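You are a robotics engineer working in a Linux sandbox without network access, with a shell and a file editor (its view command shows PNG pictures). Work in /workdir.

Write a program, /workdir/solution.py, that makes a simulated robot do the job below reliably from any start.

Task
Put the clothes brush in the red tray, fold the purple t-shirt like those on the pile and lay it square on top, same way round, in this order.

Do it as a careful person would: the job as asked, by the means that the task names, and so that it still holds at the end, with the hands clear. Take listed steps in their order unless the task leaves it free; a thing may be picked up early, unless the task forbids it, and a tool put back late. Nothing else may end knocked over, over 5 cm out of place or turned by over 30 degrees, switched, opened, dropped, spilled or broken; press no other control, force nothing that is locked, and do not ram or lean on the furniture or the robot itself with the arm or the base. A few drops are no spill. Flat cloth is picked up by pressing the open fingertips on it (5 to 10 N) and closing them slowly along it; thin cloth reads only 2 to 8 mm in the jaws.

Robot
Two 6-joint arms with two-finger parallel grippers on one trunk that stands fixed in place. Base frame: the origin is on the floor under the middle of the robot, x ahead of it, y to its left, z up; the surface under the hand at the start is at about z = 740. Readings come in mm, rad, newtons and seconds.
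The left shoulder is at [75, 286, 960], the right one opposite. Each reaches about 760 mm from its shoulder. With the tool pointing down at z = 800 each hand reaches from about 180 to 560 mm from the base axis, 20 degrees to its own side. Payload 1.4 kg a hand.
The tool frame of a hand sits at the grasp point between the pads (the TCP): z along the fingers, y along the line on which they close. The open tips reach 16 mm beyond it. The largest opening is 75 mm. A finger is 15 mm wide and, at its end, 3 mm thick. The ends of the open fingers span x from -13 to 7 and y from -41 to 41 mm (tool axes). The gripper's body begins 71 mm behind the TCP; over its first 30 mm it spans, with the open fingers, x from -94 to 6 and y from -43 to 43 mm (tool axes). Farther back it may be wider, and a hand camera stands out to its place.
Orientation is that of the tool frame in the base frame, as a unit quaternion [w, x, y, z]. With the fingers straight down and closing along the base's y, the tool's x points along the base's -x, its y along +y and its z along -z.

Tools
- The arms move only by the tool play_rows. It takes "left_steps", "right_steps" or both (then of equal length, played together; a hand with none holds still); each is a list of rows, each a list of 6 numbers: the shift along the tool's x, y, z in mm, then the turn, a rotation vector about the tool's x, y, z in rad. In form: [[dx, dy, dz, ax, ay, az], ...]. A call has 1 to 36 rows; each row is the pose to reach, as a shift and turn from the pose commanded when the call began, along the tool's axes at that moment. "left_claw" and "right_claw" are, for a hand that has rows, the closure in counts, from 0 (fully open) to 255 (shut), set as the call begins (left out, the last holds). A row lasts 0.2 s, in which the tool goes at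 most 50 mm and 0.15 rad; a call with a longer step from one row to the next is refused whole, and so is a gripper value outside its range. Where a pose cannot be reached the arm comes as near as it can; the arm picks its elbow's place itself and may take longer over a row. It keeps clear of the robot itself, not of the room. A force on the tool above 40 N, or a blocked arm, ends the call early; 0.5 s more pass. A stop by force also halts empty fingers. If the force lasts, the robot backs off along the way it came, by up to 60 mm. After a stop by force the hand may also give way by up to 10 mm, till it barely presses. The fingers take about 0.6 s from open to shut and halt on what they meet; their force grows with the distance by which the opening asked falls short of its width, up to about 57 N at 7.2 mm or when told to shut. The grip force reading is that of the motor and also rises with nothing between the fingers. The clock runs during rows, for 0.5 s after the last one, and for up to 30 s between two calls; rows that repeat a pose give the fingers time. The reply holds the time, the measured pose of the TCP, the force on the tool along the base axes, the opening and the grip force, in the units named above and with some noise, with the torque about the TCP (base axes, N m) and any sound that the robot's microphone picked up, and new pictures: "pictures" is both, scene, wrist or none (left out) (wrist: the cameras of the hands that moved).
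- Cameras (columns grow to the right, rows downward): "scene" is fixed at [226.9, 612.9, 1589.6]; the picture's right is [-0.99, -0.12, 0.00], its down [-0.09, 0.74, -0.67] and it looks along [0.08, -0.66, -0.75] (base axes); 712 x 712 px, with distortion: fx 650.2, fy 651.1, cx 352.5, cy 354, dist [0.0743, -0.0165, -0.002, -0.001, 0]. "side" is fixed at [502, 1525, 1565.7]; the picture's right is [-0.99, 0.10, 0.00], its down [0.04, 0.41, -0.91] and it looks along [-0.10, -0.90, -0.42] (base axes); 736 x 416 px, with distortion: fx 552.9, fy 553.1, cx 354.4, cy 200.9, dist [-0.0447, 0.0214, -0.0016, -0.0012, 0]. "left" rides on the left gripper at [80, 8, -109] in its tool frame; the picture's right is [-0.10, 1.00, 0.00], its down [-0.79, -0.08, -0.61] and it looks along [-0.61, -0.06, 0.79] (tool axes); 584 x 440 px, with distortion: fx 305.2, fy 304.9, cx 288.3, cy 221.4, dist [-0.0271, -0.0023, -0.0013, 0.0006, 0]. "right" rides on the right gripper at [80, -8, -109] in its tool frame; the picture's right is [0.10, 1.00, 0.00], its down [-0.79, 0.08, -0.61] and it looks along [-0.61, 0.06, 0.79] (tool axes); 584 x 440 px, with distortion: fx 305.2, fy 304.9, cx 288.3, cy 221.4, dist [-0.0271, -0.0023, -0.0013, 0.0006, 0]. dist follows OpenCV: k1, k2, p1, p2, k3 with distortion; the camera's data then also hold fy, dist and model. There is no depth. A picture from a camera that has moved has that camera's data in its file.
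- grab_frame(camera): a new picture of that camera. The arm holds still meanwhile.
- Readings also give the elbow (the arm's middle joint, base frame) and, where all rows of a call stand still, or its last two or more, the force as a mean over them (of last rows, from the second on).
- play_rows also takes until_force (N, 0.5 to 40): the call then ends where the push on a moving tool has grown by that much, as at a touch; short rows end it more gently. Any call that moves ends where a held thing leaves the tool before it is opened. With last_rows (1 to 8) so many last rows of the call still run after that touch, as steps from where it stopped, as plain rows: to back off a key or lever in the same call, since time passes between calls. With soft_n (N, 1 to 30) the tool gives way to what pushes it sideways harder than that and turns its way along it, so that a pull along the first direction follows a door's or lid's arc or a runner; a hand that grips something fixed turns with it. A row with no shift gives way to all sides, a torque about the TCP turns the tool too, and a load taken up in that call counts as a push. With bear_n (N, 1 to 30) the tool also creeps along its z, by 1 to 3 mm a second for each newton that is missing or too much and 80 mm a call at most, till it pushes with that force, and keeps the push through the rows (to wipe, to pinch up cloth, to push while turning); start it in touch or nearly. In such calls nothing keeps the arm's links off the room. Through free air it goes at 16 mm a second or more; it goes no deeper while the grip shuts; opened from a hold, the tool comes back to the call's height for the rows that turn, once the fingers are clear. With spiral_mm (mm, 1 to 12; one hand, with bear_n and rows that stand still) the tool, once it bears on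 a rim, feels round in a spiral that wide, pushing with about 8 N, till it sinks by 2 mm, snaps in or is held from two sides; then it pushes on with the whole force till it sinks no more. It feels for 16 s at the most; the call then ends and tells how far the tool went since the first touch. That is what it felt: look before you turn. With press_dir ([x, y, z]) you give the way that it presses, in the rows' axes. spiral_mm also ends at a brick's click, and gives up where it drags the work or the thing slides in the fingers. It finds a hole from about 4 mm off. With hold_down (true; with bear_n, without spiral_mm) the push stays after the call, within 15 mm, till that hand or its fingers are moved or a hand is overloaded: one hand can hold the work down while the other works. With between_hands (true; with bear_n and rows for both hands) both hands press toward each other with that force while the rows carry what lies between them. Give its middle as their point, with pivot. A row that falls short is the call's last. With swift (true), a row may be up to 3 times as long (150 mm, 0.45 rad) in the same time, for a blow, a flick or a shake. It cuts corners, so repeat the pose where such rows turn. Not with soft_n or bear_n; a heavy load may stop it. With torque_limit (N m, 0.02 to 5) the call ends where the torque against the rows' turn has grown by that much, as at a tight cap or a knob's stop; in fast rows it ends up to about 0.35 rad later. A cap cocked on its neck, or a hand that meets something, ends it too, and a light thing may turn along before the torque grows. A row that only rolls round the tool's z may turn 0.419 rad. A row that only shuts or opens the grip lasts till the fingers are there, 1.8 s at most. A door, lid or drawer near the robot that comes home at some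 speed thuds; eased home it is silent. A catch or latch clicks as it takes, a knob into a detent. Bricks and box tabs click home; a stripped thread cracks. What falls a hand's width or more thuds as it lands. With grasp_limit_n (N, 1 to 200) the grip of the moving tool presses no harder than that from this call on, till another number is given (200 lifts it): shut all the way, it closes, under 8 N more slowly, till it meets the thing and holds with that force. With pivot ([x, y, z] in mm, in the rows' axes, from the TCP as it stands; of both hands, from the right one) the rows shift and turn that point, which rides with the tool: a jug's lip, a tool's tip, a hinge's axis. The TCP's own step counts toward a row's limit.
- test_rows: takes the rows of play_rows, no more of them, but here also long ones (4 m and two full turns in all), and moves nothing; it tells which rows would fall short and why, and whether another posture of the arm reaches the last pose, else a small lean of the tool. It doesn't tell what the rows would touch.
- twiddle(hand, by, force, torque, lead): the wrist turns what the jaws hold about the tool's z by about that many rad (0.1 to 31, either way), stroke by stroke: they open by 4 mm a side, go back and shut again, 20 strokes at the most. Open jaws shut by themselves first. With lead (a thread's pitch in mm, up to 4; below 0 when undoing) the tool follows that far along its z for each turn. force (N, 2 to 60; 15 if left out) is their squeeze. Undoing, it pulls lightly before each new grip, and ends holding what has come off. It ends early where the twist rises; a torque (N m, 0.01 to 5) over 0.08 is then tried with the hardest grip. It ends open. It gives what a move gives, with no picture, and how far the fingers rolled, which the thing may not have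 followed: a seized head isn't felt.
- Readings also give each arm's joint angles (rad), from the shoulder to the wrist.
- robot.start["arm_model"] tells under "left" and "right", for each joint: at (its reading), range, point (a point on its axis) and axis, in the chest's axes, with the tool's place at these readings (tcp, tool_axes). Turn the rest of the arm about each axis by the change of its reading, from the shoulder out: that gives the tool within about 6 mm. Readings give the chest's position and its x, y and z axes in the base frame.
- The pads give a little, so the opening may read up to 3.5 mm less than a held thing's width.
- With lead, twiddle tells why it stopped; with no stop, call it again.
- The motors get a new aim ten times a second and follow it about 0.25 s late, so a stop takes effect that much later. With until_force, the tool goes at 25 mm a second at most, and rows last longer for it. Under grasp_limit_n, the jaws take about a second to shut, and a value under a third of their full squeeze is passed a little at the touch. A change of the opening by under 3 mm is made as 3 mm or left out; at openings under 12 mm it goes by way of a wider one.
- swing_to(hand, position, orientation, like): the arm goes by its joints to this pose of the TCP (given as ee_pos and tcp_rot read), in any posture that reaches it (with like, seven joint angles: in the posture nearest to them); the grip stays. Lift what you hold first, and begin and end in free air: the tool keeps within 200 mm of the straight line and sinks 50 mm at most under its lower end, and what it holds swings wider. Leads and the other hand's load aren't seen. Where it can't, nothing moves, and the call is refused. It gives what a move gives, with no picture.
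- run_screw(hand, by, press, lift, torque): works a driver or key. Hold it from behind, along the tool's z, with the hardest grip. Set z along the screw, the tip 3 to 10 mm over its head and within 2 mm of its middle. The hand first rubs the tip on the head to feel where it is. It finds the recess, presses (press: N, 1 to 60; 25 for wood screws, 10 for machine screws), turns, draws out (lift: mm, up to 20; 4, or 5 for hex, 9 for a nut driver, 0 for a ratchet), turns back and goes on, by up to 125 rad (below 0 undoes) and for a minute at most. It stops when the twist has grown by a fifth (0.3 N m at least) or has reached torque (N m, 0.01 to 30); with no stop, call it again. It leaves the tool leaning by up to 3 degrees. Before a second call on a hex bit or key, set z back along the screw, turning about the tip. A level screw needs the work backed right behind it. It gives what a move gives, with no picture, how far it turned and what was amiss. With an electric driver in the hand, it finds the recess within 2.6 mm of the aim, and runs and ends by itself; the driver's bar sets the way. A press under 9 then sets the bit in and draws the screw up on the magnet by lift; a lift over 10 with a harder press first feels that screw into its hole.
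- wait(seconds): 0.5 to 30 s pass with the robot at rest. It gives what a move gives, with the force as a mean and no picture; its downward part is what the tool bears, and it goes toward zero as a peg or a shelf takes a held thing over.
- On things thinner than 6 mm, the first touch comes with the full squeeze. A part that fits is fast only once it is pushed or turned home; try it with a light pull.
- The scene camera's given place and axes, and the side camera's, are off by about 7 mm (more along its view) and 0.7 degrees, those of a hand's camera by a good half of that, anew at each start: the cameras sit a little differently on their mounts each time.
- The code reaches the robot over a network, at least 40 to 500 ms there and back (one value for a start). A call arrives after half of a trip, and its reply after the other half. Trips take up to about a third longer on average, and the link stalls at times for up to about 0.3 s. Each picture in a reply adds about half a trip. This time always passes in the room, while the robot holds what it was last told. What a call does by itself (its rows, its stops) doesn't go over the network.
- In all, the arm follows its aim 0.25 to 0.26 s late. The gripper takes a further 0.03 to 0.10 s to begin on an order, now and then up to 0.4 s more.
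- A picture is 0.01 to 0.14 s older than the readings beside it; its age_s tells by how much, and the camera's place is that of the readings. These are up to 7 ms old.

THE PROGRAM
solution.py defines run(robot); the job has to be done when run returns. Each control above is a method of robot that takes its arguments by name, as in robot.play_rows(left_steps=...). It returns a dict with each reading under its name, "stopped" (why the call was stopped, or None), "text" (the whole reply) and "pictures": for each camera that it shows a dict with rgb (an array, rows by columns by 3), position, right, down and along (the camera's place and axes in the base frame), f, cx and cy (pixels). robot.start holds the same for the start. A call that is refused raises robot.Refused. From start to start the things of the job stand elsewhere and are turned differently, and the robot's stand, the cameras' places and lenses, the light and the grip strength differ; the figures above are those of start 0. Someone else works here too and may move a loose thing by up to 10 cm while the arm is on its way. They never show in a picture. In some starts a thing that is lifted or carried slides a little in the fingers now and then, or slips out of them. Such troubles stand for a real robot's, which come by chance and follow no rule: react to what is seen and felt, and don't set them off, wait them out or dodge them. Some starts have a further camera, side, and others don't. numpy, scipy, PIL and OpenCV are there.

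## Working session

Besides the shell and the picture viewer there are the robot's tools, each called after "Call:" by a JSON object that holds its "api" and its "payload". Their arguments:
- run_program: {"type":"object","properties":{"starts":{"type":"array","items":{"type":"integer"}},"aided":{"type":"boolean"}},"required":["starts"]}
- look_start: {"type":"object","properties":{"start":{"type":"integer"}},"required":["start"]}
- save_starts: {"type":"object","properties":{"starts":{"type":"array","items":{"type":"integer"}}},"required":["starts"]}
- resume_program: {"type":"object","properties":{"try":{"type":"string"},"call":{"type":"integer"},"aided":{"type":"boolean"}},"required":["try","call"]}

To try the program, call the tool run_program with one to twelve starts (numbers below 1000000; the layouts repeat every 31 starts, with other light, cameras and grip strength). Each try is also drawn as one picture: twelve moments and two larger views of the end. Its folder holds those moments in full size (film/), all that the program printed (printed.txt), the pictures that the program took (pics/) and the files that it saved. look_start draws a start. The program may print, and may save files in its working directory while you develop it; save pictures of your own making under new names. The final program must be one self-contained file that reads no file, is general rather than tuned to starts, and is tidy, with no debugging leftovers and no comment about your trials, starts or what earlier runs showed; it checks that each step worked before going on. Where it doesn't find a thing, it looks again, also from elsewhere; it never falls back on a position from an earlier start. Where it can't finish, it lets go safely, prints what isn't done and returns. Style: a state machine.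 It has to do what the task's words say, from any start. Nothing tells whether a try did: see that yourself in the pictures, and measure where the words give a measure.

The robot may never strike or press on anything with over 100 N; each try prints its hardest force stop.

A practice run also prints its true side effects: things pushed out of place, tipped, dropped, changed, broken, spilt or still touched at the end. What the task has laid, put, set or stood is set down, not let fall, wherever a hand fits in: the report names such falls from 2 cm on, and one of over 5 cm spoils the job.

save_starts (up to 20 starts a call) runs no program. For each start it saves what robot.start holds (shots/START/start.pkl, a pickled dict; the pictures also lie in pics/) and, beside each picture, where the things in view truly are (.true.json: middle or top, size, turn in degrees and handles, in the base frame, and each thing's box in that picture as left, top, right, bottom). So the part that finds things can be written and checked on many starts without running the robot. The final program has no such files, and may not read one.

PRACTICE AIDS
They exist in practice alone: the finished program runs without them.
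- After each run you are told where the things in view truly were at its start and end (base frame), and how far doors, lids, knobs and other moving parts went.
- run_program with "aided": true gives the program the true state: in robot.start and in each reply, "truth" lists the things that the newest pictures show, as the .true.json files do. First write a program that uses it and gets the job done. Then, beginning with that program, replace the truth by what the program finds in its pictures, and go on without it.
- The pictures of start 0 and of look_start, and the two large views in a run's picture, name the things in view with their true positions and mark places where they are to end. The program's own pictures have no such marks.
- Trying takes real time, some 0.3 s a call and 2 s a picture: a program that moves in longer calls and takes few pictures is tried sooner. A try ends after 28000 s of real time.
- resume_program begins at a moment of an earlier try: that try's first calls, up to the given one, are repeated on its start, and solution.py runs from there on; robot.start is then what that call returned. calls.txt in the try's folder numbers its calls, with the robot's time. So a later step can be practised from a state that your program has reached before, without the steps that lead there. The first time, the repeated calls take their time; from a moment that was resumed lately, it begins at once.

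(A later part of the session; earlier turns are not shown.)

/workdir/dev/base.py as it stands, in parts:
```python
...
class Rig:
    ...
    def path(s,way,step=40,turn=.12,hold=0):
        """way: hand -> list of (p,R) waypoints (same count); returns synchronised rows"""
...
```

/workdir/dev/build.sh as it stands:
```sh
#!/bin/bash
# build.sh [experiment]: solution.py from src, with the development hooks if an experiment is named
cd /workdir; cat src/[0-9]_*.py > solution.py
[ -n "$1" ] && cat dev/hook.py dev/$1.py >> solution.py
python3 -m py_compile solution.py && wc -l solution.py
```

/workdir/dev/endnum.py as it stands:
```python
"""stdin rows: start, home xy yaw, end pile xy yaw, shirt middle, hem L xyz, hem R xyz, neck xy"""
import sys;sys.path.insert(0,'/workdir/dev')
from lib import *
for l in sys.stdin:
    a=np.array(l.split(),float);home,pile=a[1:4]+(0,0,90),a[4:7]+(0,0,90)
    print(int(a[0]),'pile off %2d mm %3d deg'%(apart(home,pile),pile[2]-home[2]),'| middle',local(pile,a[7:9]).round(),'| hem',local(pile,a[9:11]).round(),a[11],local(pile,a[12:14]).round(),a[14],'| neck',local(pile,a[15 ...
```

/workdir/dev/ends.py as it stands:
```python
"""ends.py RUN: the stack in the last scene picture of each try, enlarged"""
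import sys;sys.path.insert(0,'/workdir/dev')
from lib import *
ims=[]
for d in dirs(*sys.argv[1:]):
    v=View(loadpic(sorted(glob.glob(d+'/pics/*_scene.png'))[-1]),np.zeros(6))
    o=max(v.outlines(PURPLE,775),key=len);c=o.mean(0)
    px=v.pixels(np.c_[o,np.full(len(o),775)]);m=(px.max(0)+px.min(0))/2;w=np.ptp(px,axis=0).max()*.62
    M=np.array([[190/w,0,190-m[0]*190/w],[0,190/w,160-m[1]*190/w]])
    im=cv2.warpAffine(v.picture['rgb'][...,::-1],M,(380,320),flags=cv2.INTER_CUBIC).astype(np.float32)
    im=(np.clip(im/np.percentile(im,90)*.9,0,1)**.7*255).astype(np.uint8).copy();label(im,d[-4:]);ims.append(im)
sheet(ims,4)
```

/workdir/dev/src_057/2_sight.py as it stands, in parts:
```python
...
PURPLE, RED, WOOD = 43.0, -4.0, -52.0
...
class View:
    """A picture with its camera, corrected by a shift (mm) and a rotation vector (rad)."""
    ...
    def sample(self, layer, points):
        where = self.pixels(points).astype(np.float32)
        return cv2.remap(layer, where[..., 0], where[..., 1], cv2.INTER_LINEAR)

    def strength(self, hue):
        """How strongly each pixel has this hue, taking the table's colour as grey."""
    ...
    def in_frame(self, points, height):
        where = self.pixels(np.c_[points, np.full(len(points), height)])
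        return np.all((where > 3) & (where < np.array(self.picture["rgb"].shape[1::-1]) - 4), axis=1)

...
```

View /workdir/view/a.png

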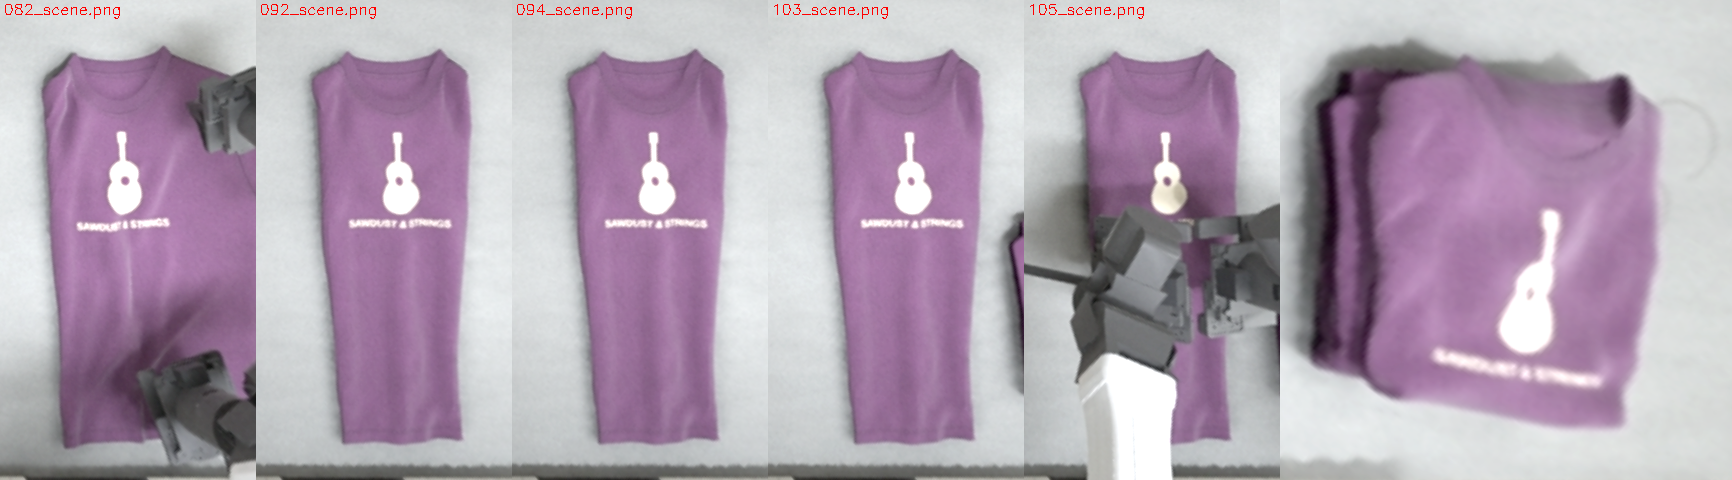

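Call:
{"api": "save_starts", "payload": {"starts": [6000,6001,6002,6003,6004,6005,6006,6007,6008,6009,6010,6011,6012,6013,6014,6015,6016,6017,6018,6019]}}

```text
shots/6000: start.pkl, pics/000_scene.true.json, pics/000_right.true.json, pics/000_left.true.json, pics/000_side.true.json
shots/6001: start.pkl, pics/000_scene.true.json, pics/000_right.true.json, pics/000_left.true.json, pics/000_side.true.json
shots/6002: start.pkl, pics/000_scene.true.json, pics/000_right.true.json, pics/000_left.true.json, pics/000_side.true.json
shots/6003: start.pkl, pics/000_scene.true.json, pics/000_right.true.json, pics/000_left.true.json, pics/000_side.true.json
shots/6004: start.pkl, pics/000_scene.true.json, pics/000_right.true.json, pics/000_left.true.json, pics/000_side.true.json
shots/6005: start.pkl, pics/000_scene.true.json, pics/000_right.true.json, pics/000_left.true.json, pics/000_side.true.json
shots/6006: start.pkl, pics/000_scene.true.json, pics/000_right.true.json, pics/000_left.true.json, pics/000_side.true.json
shots/6007: start.pkl, pics/000_scene.true.json, pics/000_right.true.json, pics/000_left.true.json, pics/000_side.true.json
shots/6008: start.pkl, pics/000_scene.true.json, pics/000_right.true.json, pics/000_left.true.json, pics/000_side.true.json
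shots/6009: start.pkl, pics/000_scene.true.json, pics/000_right.true.json, pics/000_left.true.json, pics/000_side.true.json
shots/6010: start.pkl, pics/000_scene.true.json, pics/000_right.true.json, pics/000_left.true.json, pics/000_side.true.json
shots/6011: start.pkl, pics/000_scene.true.json, pics/000_right.true.json, pics/000_left.true.json, pics/000_side.true.json
shots/6012: start.pkl, pics/000_scene.true.json, pics/000_right.true.json, pics/000_left.true.json, pics/000_side.true.json
shots/6013: start.pkl, pics/000_scene.true.json, pics/000_right.true.json, pics/000_left.true.json, pics/000_side.true.json
shots/6014: start.pkl, pics/000_scene.true.json, pics/000_right.true.json, pics/000_left.true.json, pics/000_side.true.json
shots/6015: start.pkl, pics/000_scene.true.json, pics/000_right.true.json, pics/000_left.true.json, pics/000_side.true.json
shots/6016: start.pkl, pics/000_scene.true.json, pics/000_right.true.json, pics/000_left.true.json, pics/000_side.true.json
shots/6017: start.pkl, pics/000_scene.true.json, pics/000_right.true.json, pics/000_left.true.json, pics/000_side.true.json
shots/6018: start.pkl, pics/000_scene.true.json, pics/000_right.true.json, pics/000_left.true.json, pics/000_side.true.json
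shots/6019: start.pkl, pics/000_scene.true.json, pics/000_right.true.json, pics/000_left.true.json, pics/000_side.true.json
```

Call:
{"api": "save_starts", "payload": {"starts": [6020,6021,6022,6023,6024,6025,6026,6027,6028,6029,6030,6031,6032,6033,6034,6035,6036,6037,6038,6039]}}

```text
shots/6020: start.pkl, pics/000_scene.true.json, pics/000_right.true.json, pics/000_left.true.json, pics/000_side.true.json
shots/6021: start.pkl, pics/000_scene.true.json, pics/000_right.true.json, pics/000_left.true.json, pics/000_side.true.json
shots/6022: start.pkl, pics/000_scene.true.json, pics/000_right.true.json, pics/000_left.true.json, pics/000_side.true.json
shots/6023: start.pkl, pics/000_scene.true.json, pics/000_right.true.json, pics/000_left.true.json, pics/000_side.true.json
shots/6024: start.pkl, pics/000_scene.true.json, pics/000_right.true.json, pics/000_left.true.json, pics/000_side.true.json
shots/6025: start.pkl, pics/000_scene.true.json, pics/000_right.true.json, pics/000_left.true.json, pics/000_side.true.json
shots/6026: start.pkl, pics/000_scene.true.json, pics/000_right.true.json, pics/000_left.true.json, pics/000_side.true.json
shots/6027: start.pkl, pics/000_scene.true.json, pics/000_right.true.json, pics/000_left.true.json, pics/000_side.true.json
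shots/6028: start.pkl, pics/000_scene.true.json, pics/000_right.true.json, pics/000_left.true.json, pics/000_side.true.json
shots/6029: start.pkl, pics/000_scene.true.json, pics/000_right.true.json, pics/000_left.true.json, pics/000_side.true.json
shots/6030: start.pkl, pics/000_scene.true.json, pics/000_right.true.json, pics/000_left.true.json, pics/000_side.true.json
shots/6031: start.pkl, pics/000_scene.true.json, pics/000_right.true.json, pics/000_left.true.json, pics/000_side.true.json
shots/6032: start.pkl, pics/000_scene.true.json, pics/000_right.true.json, pics/000_left.true.json, pics/000_side.true.json
shots/6033: start.pkl, pics/000_scene.true.json, pics/000_right.true.json, pics/000_left.true.json, pics/000_side.true.json
shots/6034: start.pkl, pics/000_scene.true.json, pics/000_right.true.json, pics/000_left.true.json, pics/000_side.true.json
shots/6035: start.pkl, pics/000_scene.true.json, pics/000_right.true.json, pics/000_left.true.json, pics/000_side.true.json
shots/6036: start.pkl, pics/000_scene.true.json, pics/000_right.true.json, pics/000_left.true.json, pics/000_side.true.json
shots/6037: start.pkl, pics/000_scene.true.json, pics/000_right.true.json, pics/000_left.true.json, pics/000_side.true.json
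shots/6038: start.pkl, pics/000_scene.true.json, pics/000_right.true.json, pics/000_left.true.json, pics/000_side.true.json
shots/6039: start.pkl, pics/000_scene.true.json, pics/000_right.true.json, pics/000_left.true.json, pics/000_side.true.json
```

Call:
{"api": "save_starts", "payload": {"starts": [6040,6041,6042,6043,6044,6045,6046,6047,6048,6049,6050,6051,6052,6053,6054,6055,6056,6057,6058,6059]}}

```text
shots/6040: start.pkl, pics/000_scene.true.json, pics/000_right.true.json, pics/000_left.true.json, pics/000_side.true.json
shots/6041: start.pkl, pics/000_scene.true.json, pics/000_right.true.json, pics/000_left.true.json, pics/000_side.true.json
shots/6042: start.pkl, pics/000_scene.true.json, pics/000_right.true.json, pics/000_left.true.json, pics/000_side.true.json
shots/6043: start.pkl, pics/000_scene.true.json, pics/000_right.true.json, pics/000_left.true.json, pics/000_side.true.json
shots/6044: start.pkl, pics/000_scene.true.json, pics/000_right.true.json, pics/000_left.true.json, pics/000_side.true.json
shots/6045: start.pkl, pics/000_scene.true.json, pics/000_right.true.json, pics/000_left.true.json, pics/000_side.true.json
shots/6046: start.pkl, pics/000_scene.true.json, pics/000_right.true.json, pics/000_left.true.json, pics/000_side.true.json
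shots/6047: start.pkl, pics/000_scene.true.json, pics/000_right.true.json, pics/000_left.true.json, pics/000_side.true.json
shots/6048: start.pkl, pics/000_scene.true.json, pics/000_right.true.json, pics/000_left.true.json, pics/000_side.true.json
shots/6049: start.pkl, pics/000_scene.true.json, pics/000_right.true.json, pics/000_left.true.json, pics/000_side.true.json
shots/6050: start.pkl, pics/000_scene.true.json, pics/000_right.true.json, pics/000_left.true.json, pics/000_side.true.json
shots/6051: start.pkl, pics/000_scene.true.json, pics/000_right.true.json, pics/000_left.true.json, pics/000_side.true.json
shots/6052: start.pkl, pics/000_scene.true.json, pics/000_right.true.json, pics/000_left.true.json, pics/000_side.true.json
shots/6053: start.pkl, pics/000_scene.true.json, pics/000_right.true.json, pics/000_left.true.json, pics/000_side.true.json
shots/6054: start.pkl, pics/000_scene.true.json, pics/000_right.true.json, pics/000_left.true.json, pics/000_side.true.json
shots/6055: start.pkl, pics/000_scene.true.json, pics/000_right.true.json, pics/000_left.true.json, pics/000_side.true.json
shots/6056: start.pkl, pics/000_scene.true.json, pics/000_right.true.json, pics/000_left.true.json, pics/000_side.true.json
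shots/6057: start.pkl, pics/000_scene.true.json, pics/000_right.true.json, pics/000_left.true.json, pics/000_side.true.json
shots/6058: start.pkl, pics/000_scene.true.json, pics/000_right.true.json, pics/000_left.true.json, pics/000_side.true.json
shots/6059: start.pkl, pics/000_scene.true.json, pics/000_right.true.json, pics/000_left.true.json, pics/000_side.true.json
```

Call:
{"api": "save_starts", "payload": {"starts": [6060,6061,6062,6063,6064,6065,6066,6067,6068,6069,6070,6071,6072,6073,6074,6075,6076,6077,6078,6079]}}

```text
shots/6060: start.pkl, pics/000_scene.true.json, pics/000_right.true.json, pics/000_left.true.json, pics/000_side.true.json
shots/6061: start.pkl, pics/000_scene.true.json, pics/000_right.true.json, pics/000_left.true.json, pics/000_side.true.json
shots/6062: start.pkl, pics/000_scene.true.json, pics/000_right.true.json, pics/000_left.true.json, pics/000_side.true.json
shots/6063: start.pkl, pics/000_scene.true.json, pics/000_right.true.json, pics/000_left.true.json, pics/000_side.true.json
shots/6064: start.pkl, pics/000_scene.true.json, pics/000_right.true.json, pics/000_left.true.json, pics/000_side.true.json
shots/6065: start.pkl, pics/000_scene.true.json, pics/000_right.true.json, pics/000_left.true.json, pics/000_side.true.json
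shots/6066: start.pkl, pics/000_scene.true.json, pics/000_right.true.json, pics/000_left.true.json, pics/000_side.true.json
shots/6067: start.pkl, pics/000_scene.true.json, pics/000_right.true.json, pics/000_left.true.json, pics/000_side.true.json
shots/6068: start.pkl, pics/000_scene.true.json, pics/000_right.true.json, pics/000_left.true.json, pics/000_side.true.json
shots/6069: start.pkl, pics/000_scene.true.json, pics/000_right.true.json, pics/000_left.true.json, pics/000_side.true.json
shots/6070: start.pkl, pics/000_scene.true.json, pics/000_right.true.json, pics/000_left.true.json, pics/000_side.true.json
shots/6071: start.pkl, pics/000_scene.true.json, pics/000_right.true.json, pics/000_left.true.json, pics/000_side.true.json
shots/6072: start.pkl, pics/000_scene.true.json, pics/000_right.true.json, pics/000_left.true.json, pics/000_side.true.json
shots/6073: start.pkl, pics/000_scene.true.json, pics/000_right.true.json, pics/000_left.true.json, pics/000_side.true.json
shots/6074: start.pkl, pics/000_scene.true.json, pics/000_right.true.json, pics/000_left.true.json, pics/000_side.true.json
shots/6075: start.pkl, pics/000_scene.true.json, pics/000_right.true.json, pics/000_left.true.json, pics/000_side.true.json
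shots/6076: start.pkl, pics/000_scene.true.json, pics/000_right.true.json, pics/000_left.true.json, pics/000_side.true.json
shots/6077: start.pkl, pics/000_scene.true.json, pics/000_right.true.json, pics/000_left.true.json, pics/000_side.true.json
shots/6078: start.pkl, pics/000_scene.true.json, pics/000_right.true.json, pics/000_left.true.json, pics/000_side.true.json
shots/6079: start.pkl, pics/000_scene.true.json, pics/000_right.true.json, pics/000_left.true.json, pics/000_side.true.json
```

Call:
{"api": "save_starts", "payload": {"starts": [6080,6081,6082,6083,6084,6085,6086,6087,6088,6089,6090,6091,6092,6093,6094,6095,6096,6097,6098,6099]}}

```text
shots/6080: start.pkl, pics/000_scene.true.json, pics/000_right.true.json, pics/000_left.true.json, pics/000_side.true.json
shots/6081: start.pkl, pics/000_scene.true.json, pics/000_right.true.json, pics/000_left.true.json, pics/000_side.true.json
shots/6082: start.pkl, pics/000_scene.true.json, pics/000_right.true.json, pics/000_left.true.json, pics/000_side.true.json
shots/6083: start.pkl, pics/000_scene.true.json, pics/000_right.true.json, pics/000_left.true.json, pics/000_side.true.json
shots/6084: start.pkl, pics/000_scene.true.json, pics/000_right.true.json, pics/000_left.true.json, pics/000_side.true.json
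shots/6085: start.pkl, pics/000_scene.true.json, pics/000_right.true.json, pics/000_left.true.json, pics/000_side.true.json
shots/6086: start.pkl, pics/000_scene.true.json, pics/000_right.true.json, pics/000_left.true.json, pics/000_side.true.json
shots/6087: start.pkl, pics/000_scene.true.json, pics/000_right.true.json, pics/000_left.true.json, pics/000_side.true.json
shots/6088: start.pkl, pics/000_scene.true.json, pics/000_right.true.json, pics/000_left.true.json, pics/000_side.true.json
shots/6089: start.pkl, pics/000_scene.true.json, pics/000_right.true.json, pics/000_left.true.json, pics/000_side.true.json
shots/6090: start.pkl, pics/000_scene.true.json, pics/000_right.true.json, pics/000_left.true.json, pics/000_side.true.json
shots/6091: start.pkl, pics/000_scene.true.json, pics/000_right.true.json, pics/000_left.true.json, pics/000_side.true.json
shots/6092: start.pkl, pics/000_scene.true.json, pics/000_right.true.json, pics/000_left.true.json, pics/000_side.true.json
shots/6093: start.pkl, pics/000_scene.true.json, pics/000_right.true.json, pics/000_left.true.json, pics/000_side.true.json
shots/6094: start.pkl, pics/000_scene.true.json, pics/000_right.true.json, pics/000_left.true.json, pics/000_side.true.json
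shots/6095: start.pkl, pics/000_scene.true.json, pics/000_right.true.json, pics/000_left.true.json, pics/000_side.true.json
shots/6096: start.pkl, pics/000_scene.true.json, pics/000_right.true.json, pics/000_left.true.json, pics/000_side.true.json
shots/6097: start.pkl, pics/000_scene.true.json, pics/000_right.true.json, pics/000_left.true.json, pics/000_side.true.json
shots/6098: start.pkl, pics/000_scene.true.json, pics/000_right.true.json, pics/000_left.true.json, pics/000_side.true.json
shots/6099: start.pkl, pics/000_scene.true.json, pics/000_right.true.json, pics/000_left.true.json, pics/000_side.true.json
```

```bash
cd /workdir; cat > dev/t_odd.py <<'E'
import sys;sys.path.insert(0,'/workdir/dev')
from lib import *
import pickle
R=[]
for n in range(6000,6100):
    p=pickle.load(open(f'/workdir/shots/{n}/start.pkl','rb'))['pictures']['scene'];v=View(p,np.zeros(6))
    c=np.array([450,-100,742.]);e=v.eye-c;D=np.linalg.norm(e)
    pts=np.array([(x,y,742.) for x in range(190,760,30) for y in range(-600,480,30)])
    S=v.strength(PURPLE);pu=np.median(S[S>.22]) if (S>.22).any() else 0
    W=v.strength(WOOD);b=v.sample(W,pts[None]).max()
    lum=np.median(v.sample(p['rgb'],pts[None]),axis=1)[0]
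    R.append([n,*v.eye,np.degrees(np.arcsin(e[2]/D)),D/p['f'],v.in_frame(pts[:,:2],742).mean()*100,pu*100,lum.mean(),lum[0]-1.*lum[2]])
R=np.array(R);names='n x y z elev mm/px inframe purple lum r-b'.split();print(names);print(np.percentile(R,[0,5,50,95,100],axis=0))
for k,s in((1,1),(1,-1),(4,1),(5,-1),(6,1),(7,1),(8,1),(8,-1),(9,1),(9,-1)):
    print(names[k],s,[(int(r[0]),round(float(r[k]),1)) for r in R[np.argsort(s*R[:,k])[:7 if k==1 and s==1 else 3]]])
E
python3 dev/t_odd.py
```

```text
['n', 'x', 'y', 'z', 'elev', 'mm/px', 'inframe', 'purple', 'lum', 'r-b']
[[ 6000.   -238.8 -1424.1  1371.1    32.9     1.2    78.2    44.     66.8   -25. ]
 [ 6004.9   -66.5  -875.1  1417.5    35.6     1.4    86.     46.4    88.      3. ]
 [ 6049.5   527.8   641.8  1606.6    47.5     1.8    99.3    52.2   110.4    13. ]
 [ 6094.1   733.8   969.9  1887.     58.7     2.1   100.     55.5   136.6    27. ]
 [ 6099.    772.2  1135.6  2322.9    64.6     2.3   100.     56.4   149.     33. ]]
x 1 [(6058, -238.8), (6043, -207.8), (6031, -177.6), (6094, -152.2), (6089, -125.7), (6044, -63.4), (6015, 20.4)]
x -1 [(6038, 772.2), (6065, 760.7), (6091, 751.6)]
elev 1 [(6091, 32.9), (6017, 34.1), (6042, 35.0)]
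mm/px -1 [(6070, 2.3), (6092, 2.3), (6008, 2.3)]
inframe 1 [(6010, 78.2), (6081, 78.7), (6019, 80.8)]
purple 1 [(6091, 44.0), (6089, 44.0), (6017, 44.9)]
lum 1 [(6060, 66.8), (6025, 87.7), (6051, 87.7)]
lum -1 [(6091, 149.0), (6093, 148.0), (6038, 146.5)]
r-b 1 [(6053, -25.0), (6087, -8.0), (6008, -1.0)]
r-b -1 [(6079, 33.0), (6028, 31.0), (6000, 30.5)]
```

Call:
{"api": "run_program", "payload": {"starts": [6058,6043,6031,6094,6089,6091,6070,6010,6081,6060,6053,6079]}}

```text
start 6058: the program ran to its end; ended at 287 s after 122 calls; force stops 0; side effects: none; picture: runs/063_start6058/film.png
truly, at the start (base frame, mm): clothes brush middle [619.0, -464.0, 757.0], turned 71.0 degrees; red tray top [315.0, 295.0, 744.0], turned -90.0 degrees; purple t-shirt middle [444.0, -40.0, 742.0], its own corners (two of the hem, then the upper outer ends) [[184.0, 142.0, 742.0], [184.0, -222.0, 743.0], [571.0, -315.0, 743.0], [571.0, 234.0, 743.0]], the middle of its top edge [668.0, -40.0, 742.0], 100% lying open; folded purple t-shirt middle [355.0, -415.0, 771.0], turned -99.0 degrees; folded purple t-shirt middle [353.0, -419.0, 750.0], turned -102.0 degrees; red tray middle [315.0, 295.0, 754.0], turned -90.0 degrees
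truly, at the end (base frame, mm): clothes brush middle [320.0, 295.0, 761.0], turned 90.0 degrees; red tray top [315.0, 295.0, 744.0], turned -90.0 degrees; purple t-shirt middle [342.0, -415.0, 794.0], its own corners (two of the hem, then the upper outer ends) [[455.0, -404.0, 787.0], [416.0, -477.0, 785.0], [429.0, -421.0, 789.0], [396.0, -443.0, 789.0]], the middle of its top edge [468.0, -430.0, 783.0], 29% lying open; red tray middle [315.0, 295.0, 754.0], turned -90.0 degrees
Done.

start 6043: the program ran to its end; ended at 311 s after 122 calls; force stops 0; side effects: none; picture: runs/063_start6043/film.png
truly, at the start (base frame, mm): clothes brush middle [582.0, -345.0, 757.0], turned -12.0 degrees; red tray top [315.0, 345.0, 744.0], turned -90.0 degrees; purple t-shirt middle [444.0, 10.0, 742.0], its own corners (two of the hem, then the upper outer ends) [[184.0, 192.0, 742.0], [184.0, -172.0, 743.0], [571.0, -265.0, 743.0], [571.0, 284.0, 743.0]], the middle of its top edge [668.0, 10.0, 742.0], 100% lying open; red tray middle [315.0, 345.0, 754.0], turned -90.0 degrees; folded purple t-shirt middle [324.0, -419.0, 771.0], turned -82.0 degrees; folded purple t-shirt middle [324.0, -411.0, 750.0], turned -85.0 degrees
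truly, at the end (base frame, mm): clothes brush middle [311.0, 346.0, 761.0], turned -90.0 degrees; red tray top [315.0, 345.0, 744.0], turned -90.0 degrees; purple t-shirt middle [343.0, -407.0, 794.0], its own corners (two of the hem, then the upper outer ends) [[443.0, -331.0, 784.0], [464.0, -443.0, 783.0], [406.0, -366.0, 804.0], [418.0, -439.0, 792.0]], the middle of its top edge [456.0, -402.0, 783.0], 25% lying open; red tray middle [315.0, 345.0, 754.0], turned -90.0 degrees
Done.

start 6031: the program ran to its end; ended at 267 s after 124 calls; force stops 0; side effects: none; picture: runs/063_start6031/film.png
truly, at the start (base frame, mm): clothes brush middle [638.0, -383.0, 757.0], turned 32.0 degrees; red tray top [315.0, 345.0, 744.0], turned -90.0 degrees; purple t-shirt middle [444.0, 10.0, 742.0], its own corners (two of the hem, then the upper outer ends) [[184.0, 192.0, 742.0], [184.0, -172.0, 743.0], [571.0, -265.0, 743.0], [571.0, 284.0, 743.0]], the middle of its top edge [668.0, 10.0, 742.0], 100% lying open; folded purple t-shirt middle [351.0, -434.0, 771.0], turned -100.0 degrees; red tray middle [315.0, 345.0, 754.0], turned -90.0 degrees; folded purple t-shirt middle [349.0, -437.0, 750.0], turned -102.0 degrees
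truly, at the end (base frame, mm): clothes brush middle [316.0, 345.0, 761.0], turned 90.0 degrees; red tray top [315.0, 345.0, 744.0], turned -90.0 degrees; purple t-shirt middle [342.0, -419.0, 794.0], its own corners (two of the hem, then the upper outer ends) [[465.0, -385.0, 786.0], [423.0, -478.0, 786.0], [426.0, -385.0, 808.0], [386.0, -469.0, 791.0]], the middle of its top edge [465.0, -439.0, 783.0], 27% lying open; red tray middle [315.0, 345.0, 754.0], turned -90.0 degrees
Done.

start 6094: the program ran to its end; ended at 273 s after 123 calls; force stops 0; side effects: none; picture: runs/063_start6094/film.png
truly, at the start (base frame, mm): clothes brush middle [696.0, -335.0, 757.0], turned 80.0 degrees; red tray top [315.0, 345.0, 744.0], turned -90.0 degrees; purple t-shirt middle [444.0, 10.0, 742.0], its own corners (two of the hem, then the upper outer ends) [[184.0, 192.0, 742.0], [184.0, -172.0, 743.0], [571.0, -265.0, 743.0], [571.0, 284.0, 743.0]], the middle of its top edge [668.0, 10.0, 742.0], 100% lying open; folded purple t-shirt middle [385.0, -429.0, 771.0], turned -92.0 degrees; folded purple t-shirt middle [382.0, -428.0, 750.0], turned -94.0 degrees; red tray middle [315.0, 345.0, 754.0], turned -90.0 degrees
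truly, at the end (base frame, mm): clothes brush middle [316.0, 347.0, 761.0], turned 92.0 degrees; red tray top [315.0, 345.0, 744.0], turned -90.0 degrees; purple t-shirt middle [375.0, -418.0, 793.0], its own corners (two of the hem, then the upper outer ends) [[505.0, -363.0, 785.0], [482.0, -457.0, 786.0], [442.0, -389.0, 795.0], [444.0, -453.0, 791.0]], the middle of its top edge [492.0, -417.0, 783.0], 27% lying open; red tray middle [315.0, 345.0, 754.0], turned -90.0 degrees
Done.

start 6089: the program ran to its end; ended at 252 s after 123 calls; force stops 0; side effects: none; picture: runs/063_start6089/film.png
truly, at the start (base frame, mm): clothes brush middle [619.0, -464.0, 757.0], turned 71.0 degrees; red tray top [315.0, 295.0, 744.0], turned -90.0 degrees; purple t-shirt middle [444.0, -40.0, 742.0], its own corners (two of the hem, then the upper outer ends) [[184.0, 142.0, 742.0], [184.0, -222.0, 743.0], [571.0, -315.0, 743.0], [571.0, 234.0, 743.0]], the middle of its top edge [668.0, -40.0, 742.0], 100% lying open; folded purple t-shirt middle [355.0, -415.0, 771.0], turned -99.0 degrees; folded purple t-shirt middle [353.0, -419.0, 750.0], turned -102.0 degrees; red tray middle [315.0, 295.0, 754.0], turned -90.0 degrees
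truly, at the end (base frame, mm): clothes brush middle [315.0, 302.0, 761.0], turned 90.0 degrees; red tray top [315.0, 295.0, 744.0], turned -90.0 degrees; purple t-shirt middle [348.0, -403.0, 795.0], its own corners (two of the hem, then the upper outer ends) [[470.0, -397.0, 787.0], [455.0, -432.0, 791.0], [418.0, -349.0, 796.0], [407.0, -453.0, 794.0]], the middle of its top edge [465.0, -416.0, 792.0], 25% lying open; red tray middle [315.0, 295.0, 754.0], turned -90.0 degrees
Done.

start 6091: the program ran to its end; ended at 265 s after 131 calls; force stops 0; side effects: none; picture: runs/063_start6091/film.png
truly, at the start (base frame, mm): clothes brush middle [650.0, -396.0, 757.0], turned 75.0 degrees; red tray top [365.0, 395.0, 744.0], turned -90.0 degrees; purple t-shirt middle [494.0, 60.0, 742.0], its own corners (two of the hem, then the upper outer ends) [[234.0, 242.0, 742.0], [234.0, -122.0, 743.0], [621.0, -215.0, 743.0], [621.0, 334.0, 743.0]], the middle of its top edge [718.0, 60.0, 742.0], 100% lying open; folded purple t-shirt middle [389.0, -318.0, 771.0], turned -85.0 degrees; folded purple t-shirt middle [390.0, -311.0, 750.0], turned -88.0 degrees; red tray middle [365.0, 395.0, 754.0], turned -90.0 degrees
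truly, at the end (base frame, mm): clothes brush middle [364.0, 391.0, 761.0], turned 89.0 degrees; red tray top [365.0, 395.0, 744.0], turned -90.0 degrees; purple t-shirt middle [385.0, -305.0, 793.0], its own corners (two of the hem, then the upper outer ends) [[498.0, -268.0, 786.0], [492.0, -306.0, 790.0], [445.0, -261.0, 791.0], [448.0, -341.0, 799.0]], the middle of its top edge [504.0, -293.0, 785.0], 27% lying open; red tray middle [365.0, 395.0, 754.0], turned -90.0 degrees; folded purple t-shirt middle [390.0, -303.0, 771.0], turned -86.0 degrees; folded purple t-shirt middle [391.0, -303.0, 750.0], turned -88.0 degrees
Done.

start 6070: the program ran to its end; ended at 298 s after 157 calls; force stops 0; side effects: none; picture: runs/063_start6070/film.png
truly, at the start (base frame, mm): clothes brush middle [741.0, -464.0, 757.0], turned 170.0 degrees; red tray top [315.0, 295.0, 744.0], turned -90.0 degrees; purple t-shirt middle [444.0, -40.0, 742.0], its own corners (two of the hem, then the upper outer ends) [[184.0, 142.0, 742.0], [184.0, -222.0, 743.0], [571.0, -315.0, 743.0], [571.0, 234.0, 743.0]], the middle of its top edge [668.0, -40.0, 742.0], 100% lying open; folded purple t-shirt middle [350.0, -478.0, 771.0], turned -116.0 degrees; folded purple t-shirt middle [349.0, -469.0, 750.0], turned -119.0 degrees; red tray middle [315.0, 295.0, 754.0], turned -90.0 degrees
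truly, at the end (base frame, mm): clothes brush middle [315.0, 293.0, 761.0], turned -88.0 degrees; red tray top [315.0, 295.0, 744.0], turned -90.0 degrees; purple t-shirt middle [356.0, -445.0, 795.0], its own corners (two of the hem, then the upper outer ends) [[481.0, -466.0, 784.0], [416.0, -517.0, 801.0], [427.0, -456.0, 804.0], [407.0, -499.0, 788.0]], the middle of its top edge [457.0, -514.0, 781.0], 28% lying open; folded purple t-shirt middle [355.0, -452.0, 771.0], turned -120.0 degrees; folded purple t-shirt middle [350.0, -451.0, 750.0], turned -120.0 degrees; red tray middle [315.0, 295.0, 754.0], turned -90.0 degrees
pass_brush: a finger came down on the brush
pass_brush: a finger came down on the brush
pass_brush: the brush has been moved
Done.

start 6010: the program ran to its end; ended at 222 s after 122 calls; force stops 0; side effects: none; picture: runs/063_start6010/film.png
truly, at the start (base frame, mm): clothes brush middle [686.0, -220.0, 757.0], turned -138.0 degrees; red tray top [315.0, 445.0, 744.0], turned -90.0 degrees; purple t-shirt middle [444.0, 110.0, 742.0], its own corners (two of the hem, then the upper outer ends) [[184.0, 292.0, 742.0], [184.0, -72.0, 743.0], [571.0, -164.0, 743.0], [571.0, 384.0, 743.0]], the middle of its top edge [668.0, 110.0, 742.0], 100% lying open; folded purple t-shirt middle [368.0, -321.0, 771.0], turned -92.0 degrees; folded purple t-shirt middle [366.0, -320.0, 750.0], turned -95.0 degrees; red tray middle [315.0, 445.0, 754.0], turned -90.0 degrees
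truly, at the end (base frame, mm): clothes brush middle [312.0, 448.0, 761.0], turned -91.0 degrees; red tray top [315.0, 445.0, 744.0], turned -90.0 degrees; purple t-shirt middle [363.0, -318.0, 794.0], its own corners (two of the hem, then the upper outer ends) [[474.0, -312.0, 787.0], [471.0, -341.0, 787.0], [444.0, -271.0, 799.0], [413.0, -375.0, 798.0]], the middle of its top edge [481.0, -340.0, 785.0], 26% lying open; red tray middle [315.0, 445.0, 754.0], turned -90.0 degrees; folded purple t-shirt middle [369.0, -310.0, 771.0], turned -95.0 degrees; folded purple t-shirt middle [365.0, -318.0, 750.0], turned -97.0 degrees
Done.

start 6081: the program ran to its end; ended at 232 s after 122 calls; force stops 0; side effects: none; picture: runs/063_start6081/film.png
truly, at the start (base frame, mm): clothes brush middle [711.0, -270.0, 757.0], turned -105.0 degrees; red tray top [315.0, 445.0, 744.0], turned -90.0 degrees; purple t-shirt middle [444.0, 110.0, 742.0], its own corners (two of the hem, then the upper outer ends) [[184.0, 292.0, 742.0], [184.0, -72.0, 743.0], [571.0, -165.0, 743.0], [571.0, 384.0, 743.0]], the middle of its top edge [668.0, 110.0, 742.0], 100% lying open; folded purple t-shirt middle [394.0, -299.0, 771.0], turned -80.0 degrees; folded purple t-shirt middle [394.0, -289.0, 750.0], turned -83.0 degrees; red tray middle [315.0, 445.0, 754.0], turned -90.0 degrees
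truly, at the end (base frame, mm): clothes brush middle [319.0, 452.0, 761.0], turned -90.0 degrees; red tray top [315.0, 445.0, 744.0], turned -90.0 degrees; purple t-shirt middle [380.0, -298.0, 795.0], its own corners (two of the hem, then the upper outer ends) [[473.0, -251.0, 792.0], [499.0, -306.0, 788.0], [418.0, -244.0, 794.0], [445.0, -344.0, 808.0]], the middle of its top edge [501.0, -276.0, 783.0], 26% lying open; red tray middle [315.0, 445.0, 754.0], turned -90.0 degrees; folded purple t-shirt middle [397.0, -289.0, 771.0], turned -79.0 degrees; folded purple t-shirt middle [398.0, -287.0, 750.0], turned -81.0 degrees
Done.

start 6060: the program ran to its end; ended at 265 s after 131 calls; force stops 0; side effects: none; picture: runs/063_start6060/film.png
truly, at the start (base frame, mm): clothes brush middle [650.0, -396.0, 757.0], turned 75.0 degrees; red tray top [365.0, 395.0, 744.0], turned -90.0 degrees; purple t-shirt middle [494.0, 60.0, 742.0], its own corners (two of the hem, then the upper outer ends) [[234.0, 242.0, 742.0], [234.0, -122.0, 743.0], [621.0, -215.0, 743.0], [621.0, 334.0, 743.0]], the middle of its top edge [718.0, 60.0, 742.0], 100% lying open; folded purple t-shirt middle [389.0, -318.0, 771.0], turned -85.0 degrees; folded purple t-shirt middle [390.0, -311.0, 750.0], turned -88.0 degrees; red tray middle [365.0, 395.0, 754.0], turned -90.0 degrees
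truly, at the end (base frame, mm): clothes brush middle [363.0, 391.0, 761.0], turned 90.0 degrees; red tray top [365.0, 395.0, 744.0], turned -90.0 degrees; purple t-shirt middle [384.0, -309.0, 794.0], its own corners (two of the hem, then the upper outer ends) [[501.0, -256.0, 786.0], [503.0, -351.0, 791.0], [434.0, -252.0, 792.0], [451.0, -355.0, 796.0]], the middle of its top edge [503.0, -310.0, 787.0], 25% lying open; red tray middle [365.0, 395.0, 754.0], turned -90.0 degrees; folded purple t-shirt middle [387.0, -307.0, 771.0], turned -87.0 degrees; folded purple t-shirt middle [387.0, -308.0, 750.0], turned -89.0 degrees
Done.

start 6053: the program ran to its end; ended at 302 s after 137 calls; force stops 0; side effects: none; picture: runs/063_start6053/film.png
truly, at the start (base frame, mm): clothes brush middle [720.0, -383.0, 757.0], turned -91.0 degrees; red tray top [365.0, 395.0, 744.0], turned -90.0 degrees; purple t-shirt middle [494.0, 60.0, 742.0], its own corners (two of the hem, then the upper outer ends) [[234.0, 242.0, 742.0], [234.0, -122.0, 743.0], [621.0, -215.0, 743.0], [621.0, 334.0, 743.0]], the middle of its top edge [718.0, 60.0, 742.0], 100% lying open; folded purple t-shirt middle [452.0, -374.0, 771.0], turned -76.0 degrees; folded purple t-shirt middle [451.0, -364.0, 750.0], turned -78.0 degrees; red tray middle [365.0, 395.0, 754.0], turned -90.0 degrees
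truly, at the end (base frame, mm): clothes brush middle [359.0, 396.0, 761.0], turned -92.0 degrees; red tray top [365.0, 395.0, 744.0], turned -90.0 degrees; purple t-shirt middle [441.0, -366.0, 793.0], its own corners (two of the hem, then the upper outer ends) [[555.0, -318.0, 788.0], [556.0, -384.0, 794.0], [486.0, -297.0, 794.0], [506.0, -393.0, 795.0]], the middle of its top edge [561.0, -351.0, 787.0], 26% lying open; red tray middle [365.0, 395.0, 754.0], turned -90.0 degrees; folded purple t-shirt middle [447.0, -362.0, 771.0], turned -81.0 degrees; folded purple t-shirt middle [448.0, -360.0, 750.0], turned -83.0 degrees
pass_brush: the brush has been moved
Done.

start 6079: the program ran to its end; ended at 227 s after 123 calls; force stops 0; side effects: none; picture: runs/063_start6079/film.png
truly, at the start (base frame, mm): clothes brush middle [574.0, -418.0, 757.0], turned 133.0 degrees; red tray top [315.0, 295.0, 744.0], turned -90.0 degrees; purple t-shirt middle [444.0, -40.0, 742.0], its own corners (two of the hem, then the upper outer ends) [[184.0, 142.0, 742.0], [184.0, -222.0, 743.0], [571.0, -315.0, 743.0], [571.0, 234.0, 743.0]], the middle of its top edge [668.0, -40.0, 742.0], 100% lying open; folded purple t-shirt middle [342.0, -473.0, 771.0], turned -92.0 degrees; folded purple t-shirt middle [339.0, -471.0, 750.0], turned -94.0 degrees; red tray middle [315.0, 295.0, 754.0], turned -90.0 degrees
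truly, at the end (base frame, mm): clothes brush middle [316.0, 296.0, 761.0], turned 92.0 degrees; red tray top [315.0, 295.0, 744.0], turned -90.0 degrees; purple t-shirt middle [339.0, -467.0, 792.0], its own corners (two of the hem, then the upper outer ends) [[460.0, -437.0, 785.0], [433.0, -499.0, 796.0], [414.0, -441.0, 795.0], [414.0, -488.0, 789.0]], the middle of its top edge [457.0, -487.0, 783.0], 28% lying open; folded purple t-shirt middle [342.0, -461.0, 771.0], turned -95.0 degrees; folded purple t-shirt middle [339.0, -470.0, 750.0], turned -96.0 degrees; red tray middle [315.0, 295.0, 754.0], turned -90.0 degrees
Done.
```

```bash
cd /workdir; python3 dev/ends.py 063; python3 dev/endnum.py <<'E'
6091 389 -318 -85 390 -303 -86 385 -305 498 -268 786 492 -306 790 504 -293
6070 350 -478 -116 355 -452 -120 356 -445 481 -466 784 416 -517 801 457 -514
6010 368 -321 -92 369 -310 -95 363 -318 474 -312 787 471 -341 787 481 -340
6081 394 -299 -80 397 -289 -79 380 -298 473 -251 792 499 -306 788 501 -276
6060 389 -318 -85 387 -307 -87 384 -309 501 -256 786 503 -351 791 503 -310
6053 452 -374 -76 447 -362 -81 441 -366 555 -318 788 556 -384 794 561 -351
6079 342 -473 -92 342 -461 -95 339 -467 460 -437 785 433 -499 796 457 -487
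E
```

```text
6091 pile off 15 mm  -1 deg | middle [-5. -2.] | hem [110.  27.] 786.0 [102. -10.] 790.0 | neck [114.   2.]
6070 pile off 26 mm  -4 deg | middle [-3.  7.] | hem [116.  51.] 784.0 [ 85. -26.] 801.0 | neck [119.  -3.]
6010 pile off 11 mm  -3 deg | middle [-5. -8.] | hem [105.   7.] 787.0 [104. -22.] 787.0 | neck [114. -20.]
6081 pile off 10 mm   1 deg | middle [-18.  -6.] | hem [82. 23.] 792.0 [ 97. -36.] 788.0 | neck [105.  -7.]
6060 pile off 11 mm  -2 deg | middle [-3. -2.] | hem [117.  45.] 786.0 [114. -50.] 791.0 | neck [116.  -9.]
6053 pile off 13 mm  -5 deg | middle [-7. -3.] | hem [114.  27.] 788.0 [104. -39.] 794.0 | neck [114.  -7.]
6079 pile off 12 mm  -3 deg | middle [-2. -6.] | hem [115.  34.] 785.0 [ 94. -30.] 796.0 | neck [117. -16.]
```

View /workdir/view/a.png

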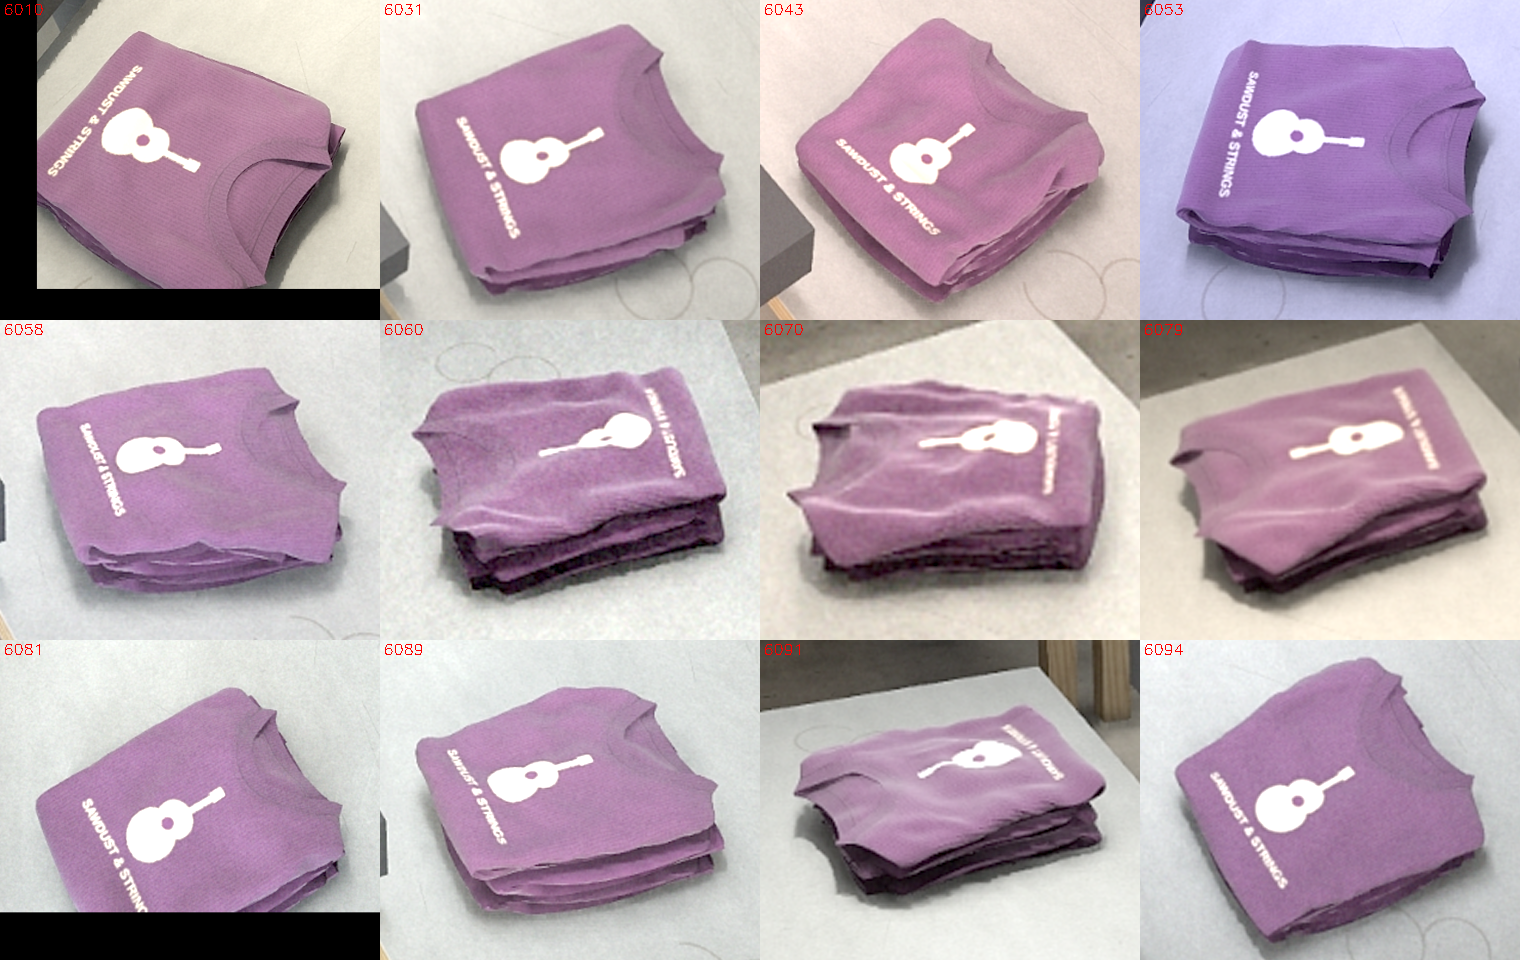

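```bash
cd /workdir; dev/build.sh exp039
```

```text
1446 solution.py
```

Call:
{"api": "run_program", "payload": {"starts": [6070,6081], "aided": true}}

```text
start 6070: the program ran to its end; ended at 280 s after 149 calls; force stops 0; side effects: none; picture: runs/064_start6070/film.png
truly, at the start (base frame, mm): clothes brush middle [741.0, -464.0, 757.0], turned 170.0 degrees; red tray top [315.0, 295.0, 744.0], turned -90.0 degrees; purple t-shirt middle [444.0, -40.0, 742.0], its own corners (two of the hem, then the upper outer ends) [[184.0, 142.0, 742.0], [184.0, -222.0, 743.0], [571.0, -315.0, 743.0], [571.0, 234.0, 743.0]], the middle of its top edge [668.0, -40.0, 742.0], 100% lying open; folded purple t-shirt middle [350.0, -478.0, 771.0], turned -116.0 degrees; folded purple t-shirt middle [349.0, -469.0, 750.0], turned -119.0 degrees; red tray middle [315.0, 295.0, 754.0], turned -90.0 degrees
truly, at the end (base frame, mm): clothes brush middle [319.0, 291.0, 761.0], turned 90.0 degrees; red tray top [315.0, 295.0, 744.0], turned -90.0 degrees; purple t-shirt middle [347.0, -457.0, 793.0], its own corners (two of the hem, then the upper outer ends) [[477.0, -472.0, 782.0], [413.0, -519.0, 804.0], [435.0, -454.0, 802.0], [372.0, -526.0, 791.0]], the middle of its top edge [446.0, -524.0, 784.0], 26% lying open; folded purple t-shirt middle [349.0, -455.0, 771.0], turned -120.0 degrees; folded purple t-shirt middle [344.0, -454.0, 750.0], turned -120.0 degrees; red tray middle [315.0, 295.0, 754.0], turned -90.0 degrees
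pass_brush: a finger came down on the brush
Done.
t 279.6

start 6081: the program ran to its end; ended at 237 s after 127 calls; force stops 0; side effects: none; picture: runs/064_start6081/film.png
truly, at the start (base frame, mm): clothes brush middle [711.0, -270.0, 757.0], turned -105.0 degrees; red tray top [315.0, 445.0, 744.0], turned -90.0 degrees; purple t-shirt middle [444.0, 110.0, 742.0], its own corners (two of the hem, then the upper outer ends) [[184.0, 292.0, 742.0], [184.0, -72.0, 743.0], [571.0, -165.0, 743.0], [571.0, 384.0, 743.0]], the middle of its top edge [668.0, 110.0, 742.0], 100% lying open; folded purple t-shirt middle [394.0, -299.0, 771.0], turned -80.0 degrees; folded purple t-shirt middle [394.0, -289.0, 750.0], turned -83.0 degrees; red tray middle [315.0, 445.0, 754.0], turned -90.0 degrees
truly, at the end (base frame, mm): clothes brush middle [321.0, 452.0, 761.0], turned -90.0 degrees; red tray top [315.0, 445.0, 744.0], turned -90.0 degrees; purple t-shirt middle [377.0, -295.0, 794.0], its own corners (two of the hem, then the upper outer ends) [[465.0, -198.0, 785.0], [499.0, -331.0, 786.0], [419.0, -261.0, 793.0], [443.0, -332.0, 800.0]], the middle of its top edge [496.0, -260.0, 783.0], 27% lying open; red tray middle [315.0, 445.0, 754.0], turned -90.0 degrees; folded purple t-shirt middle [390.0, -291.0, 771.0], turned -79.0 degrees; folded purple t-shirt middle [392.0, -287.0, 750.0], turned -81.0 degrees
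Done.
t 236.3
```

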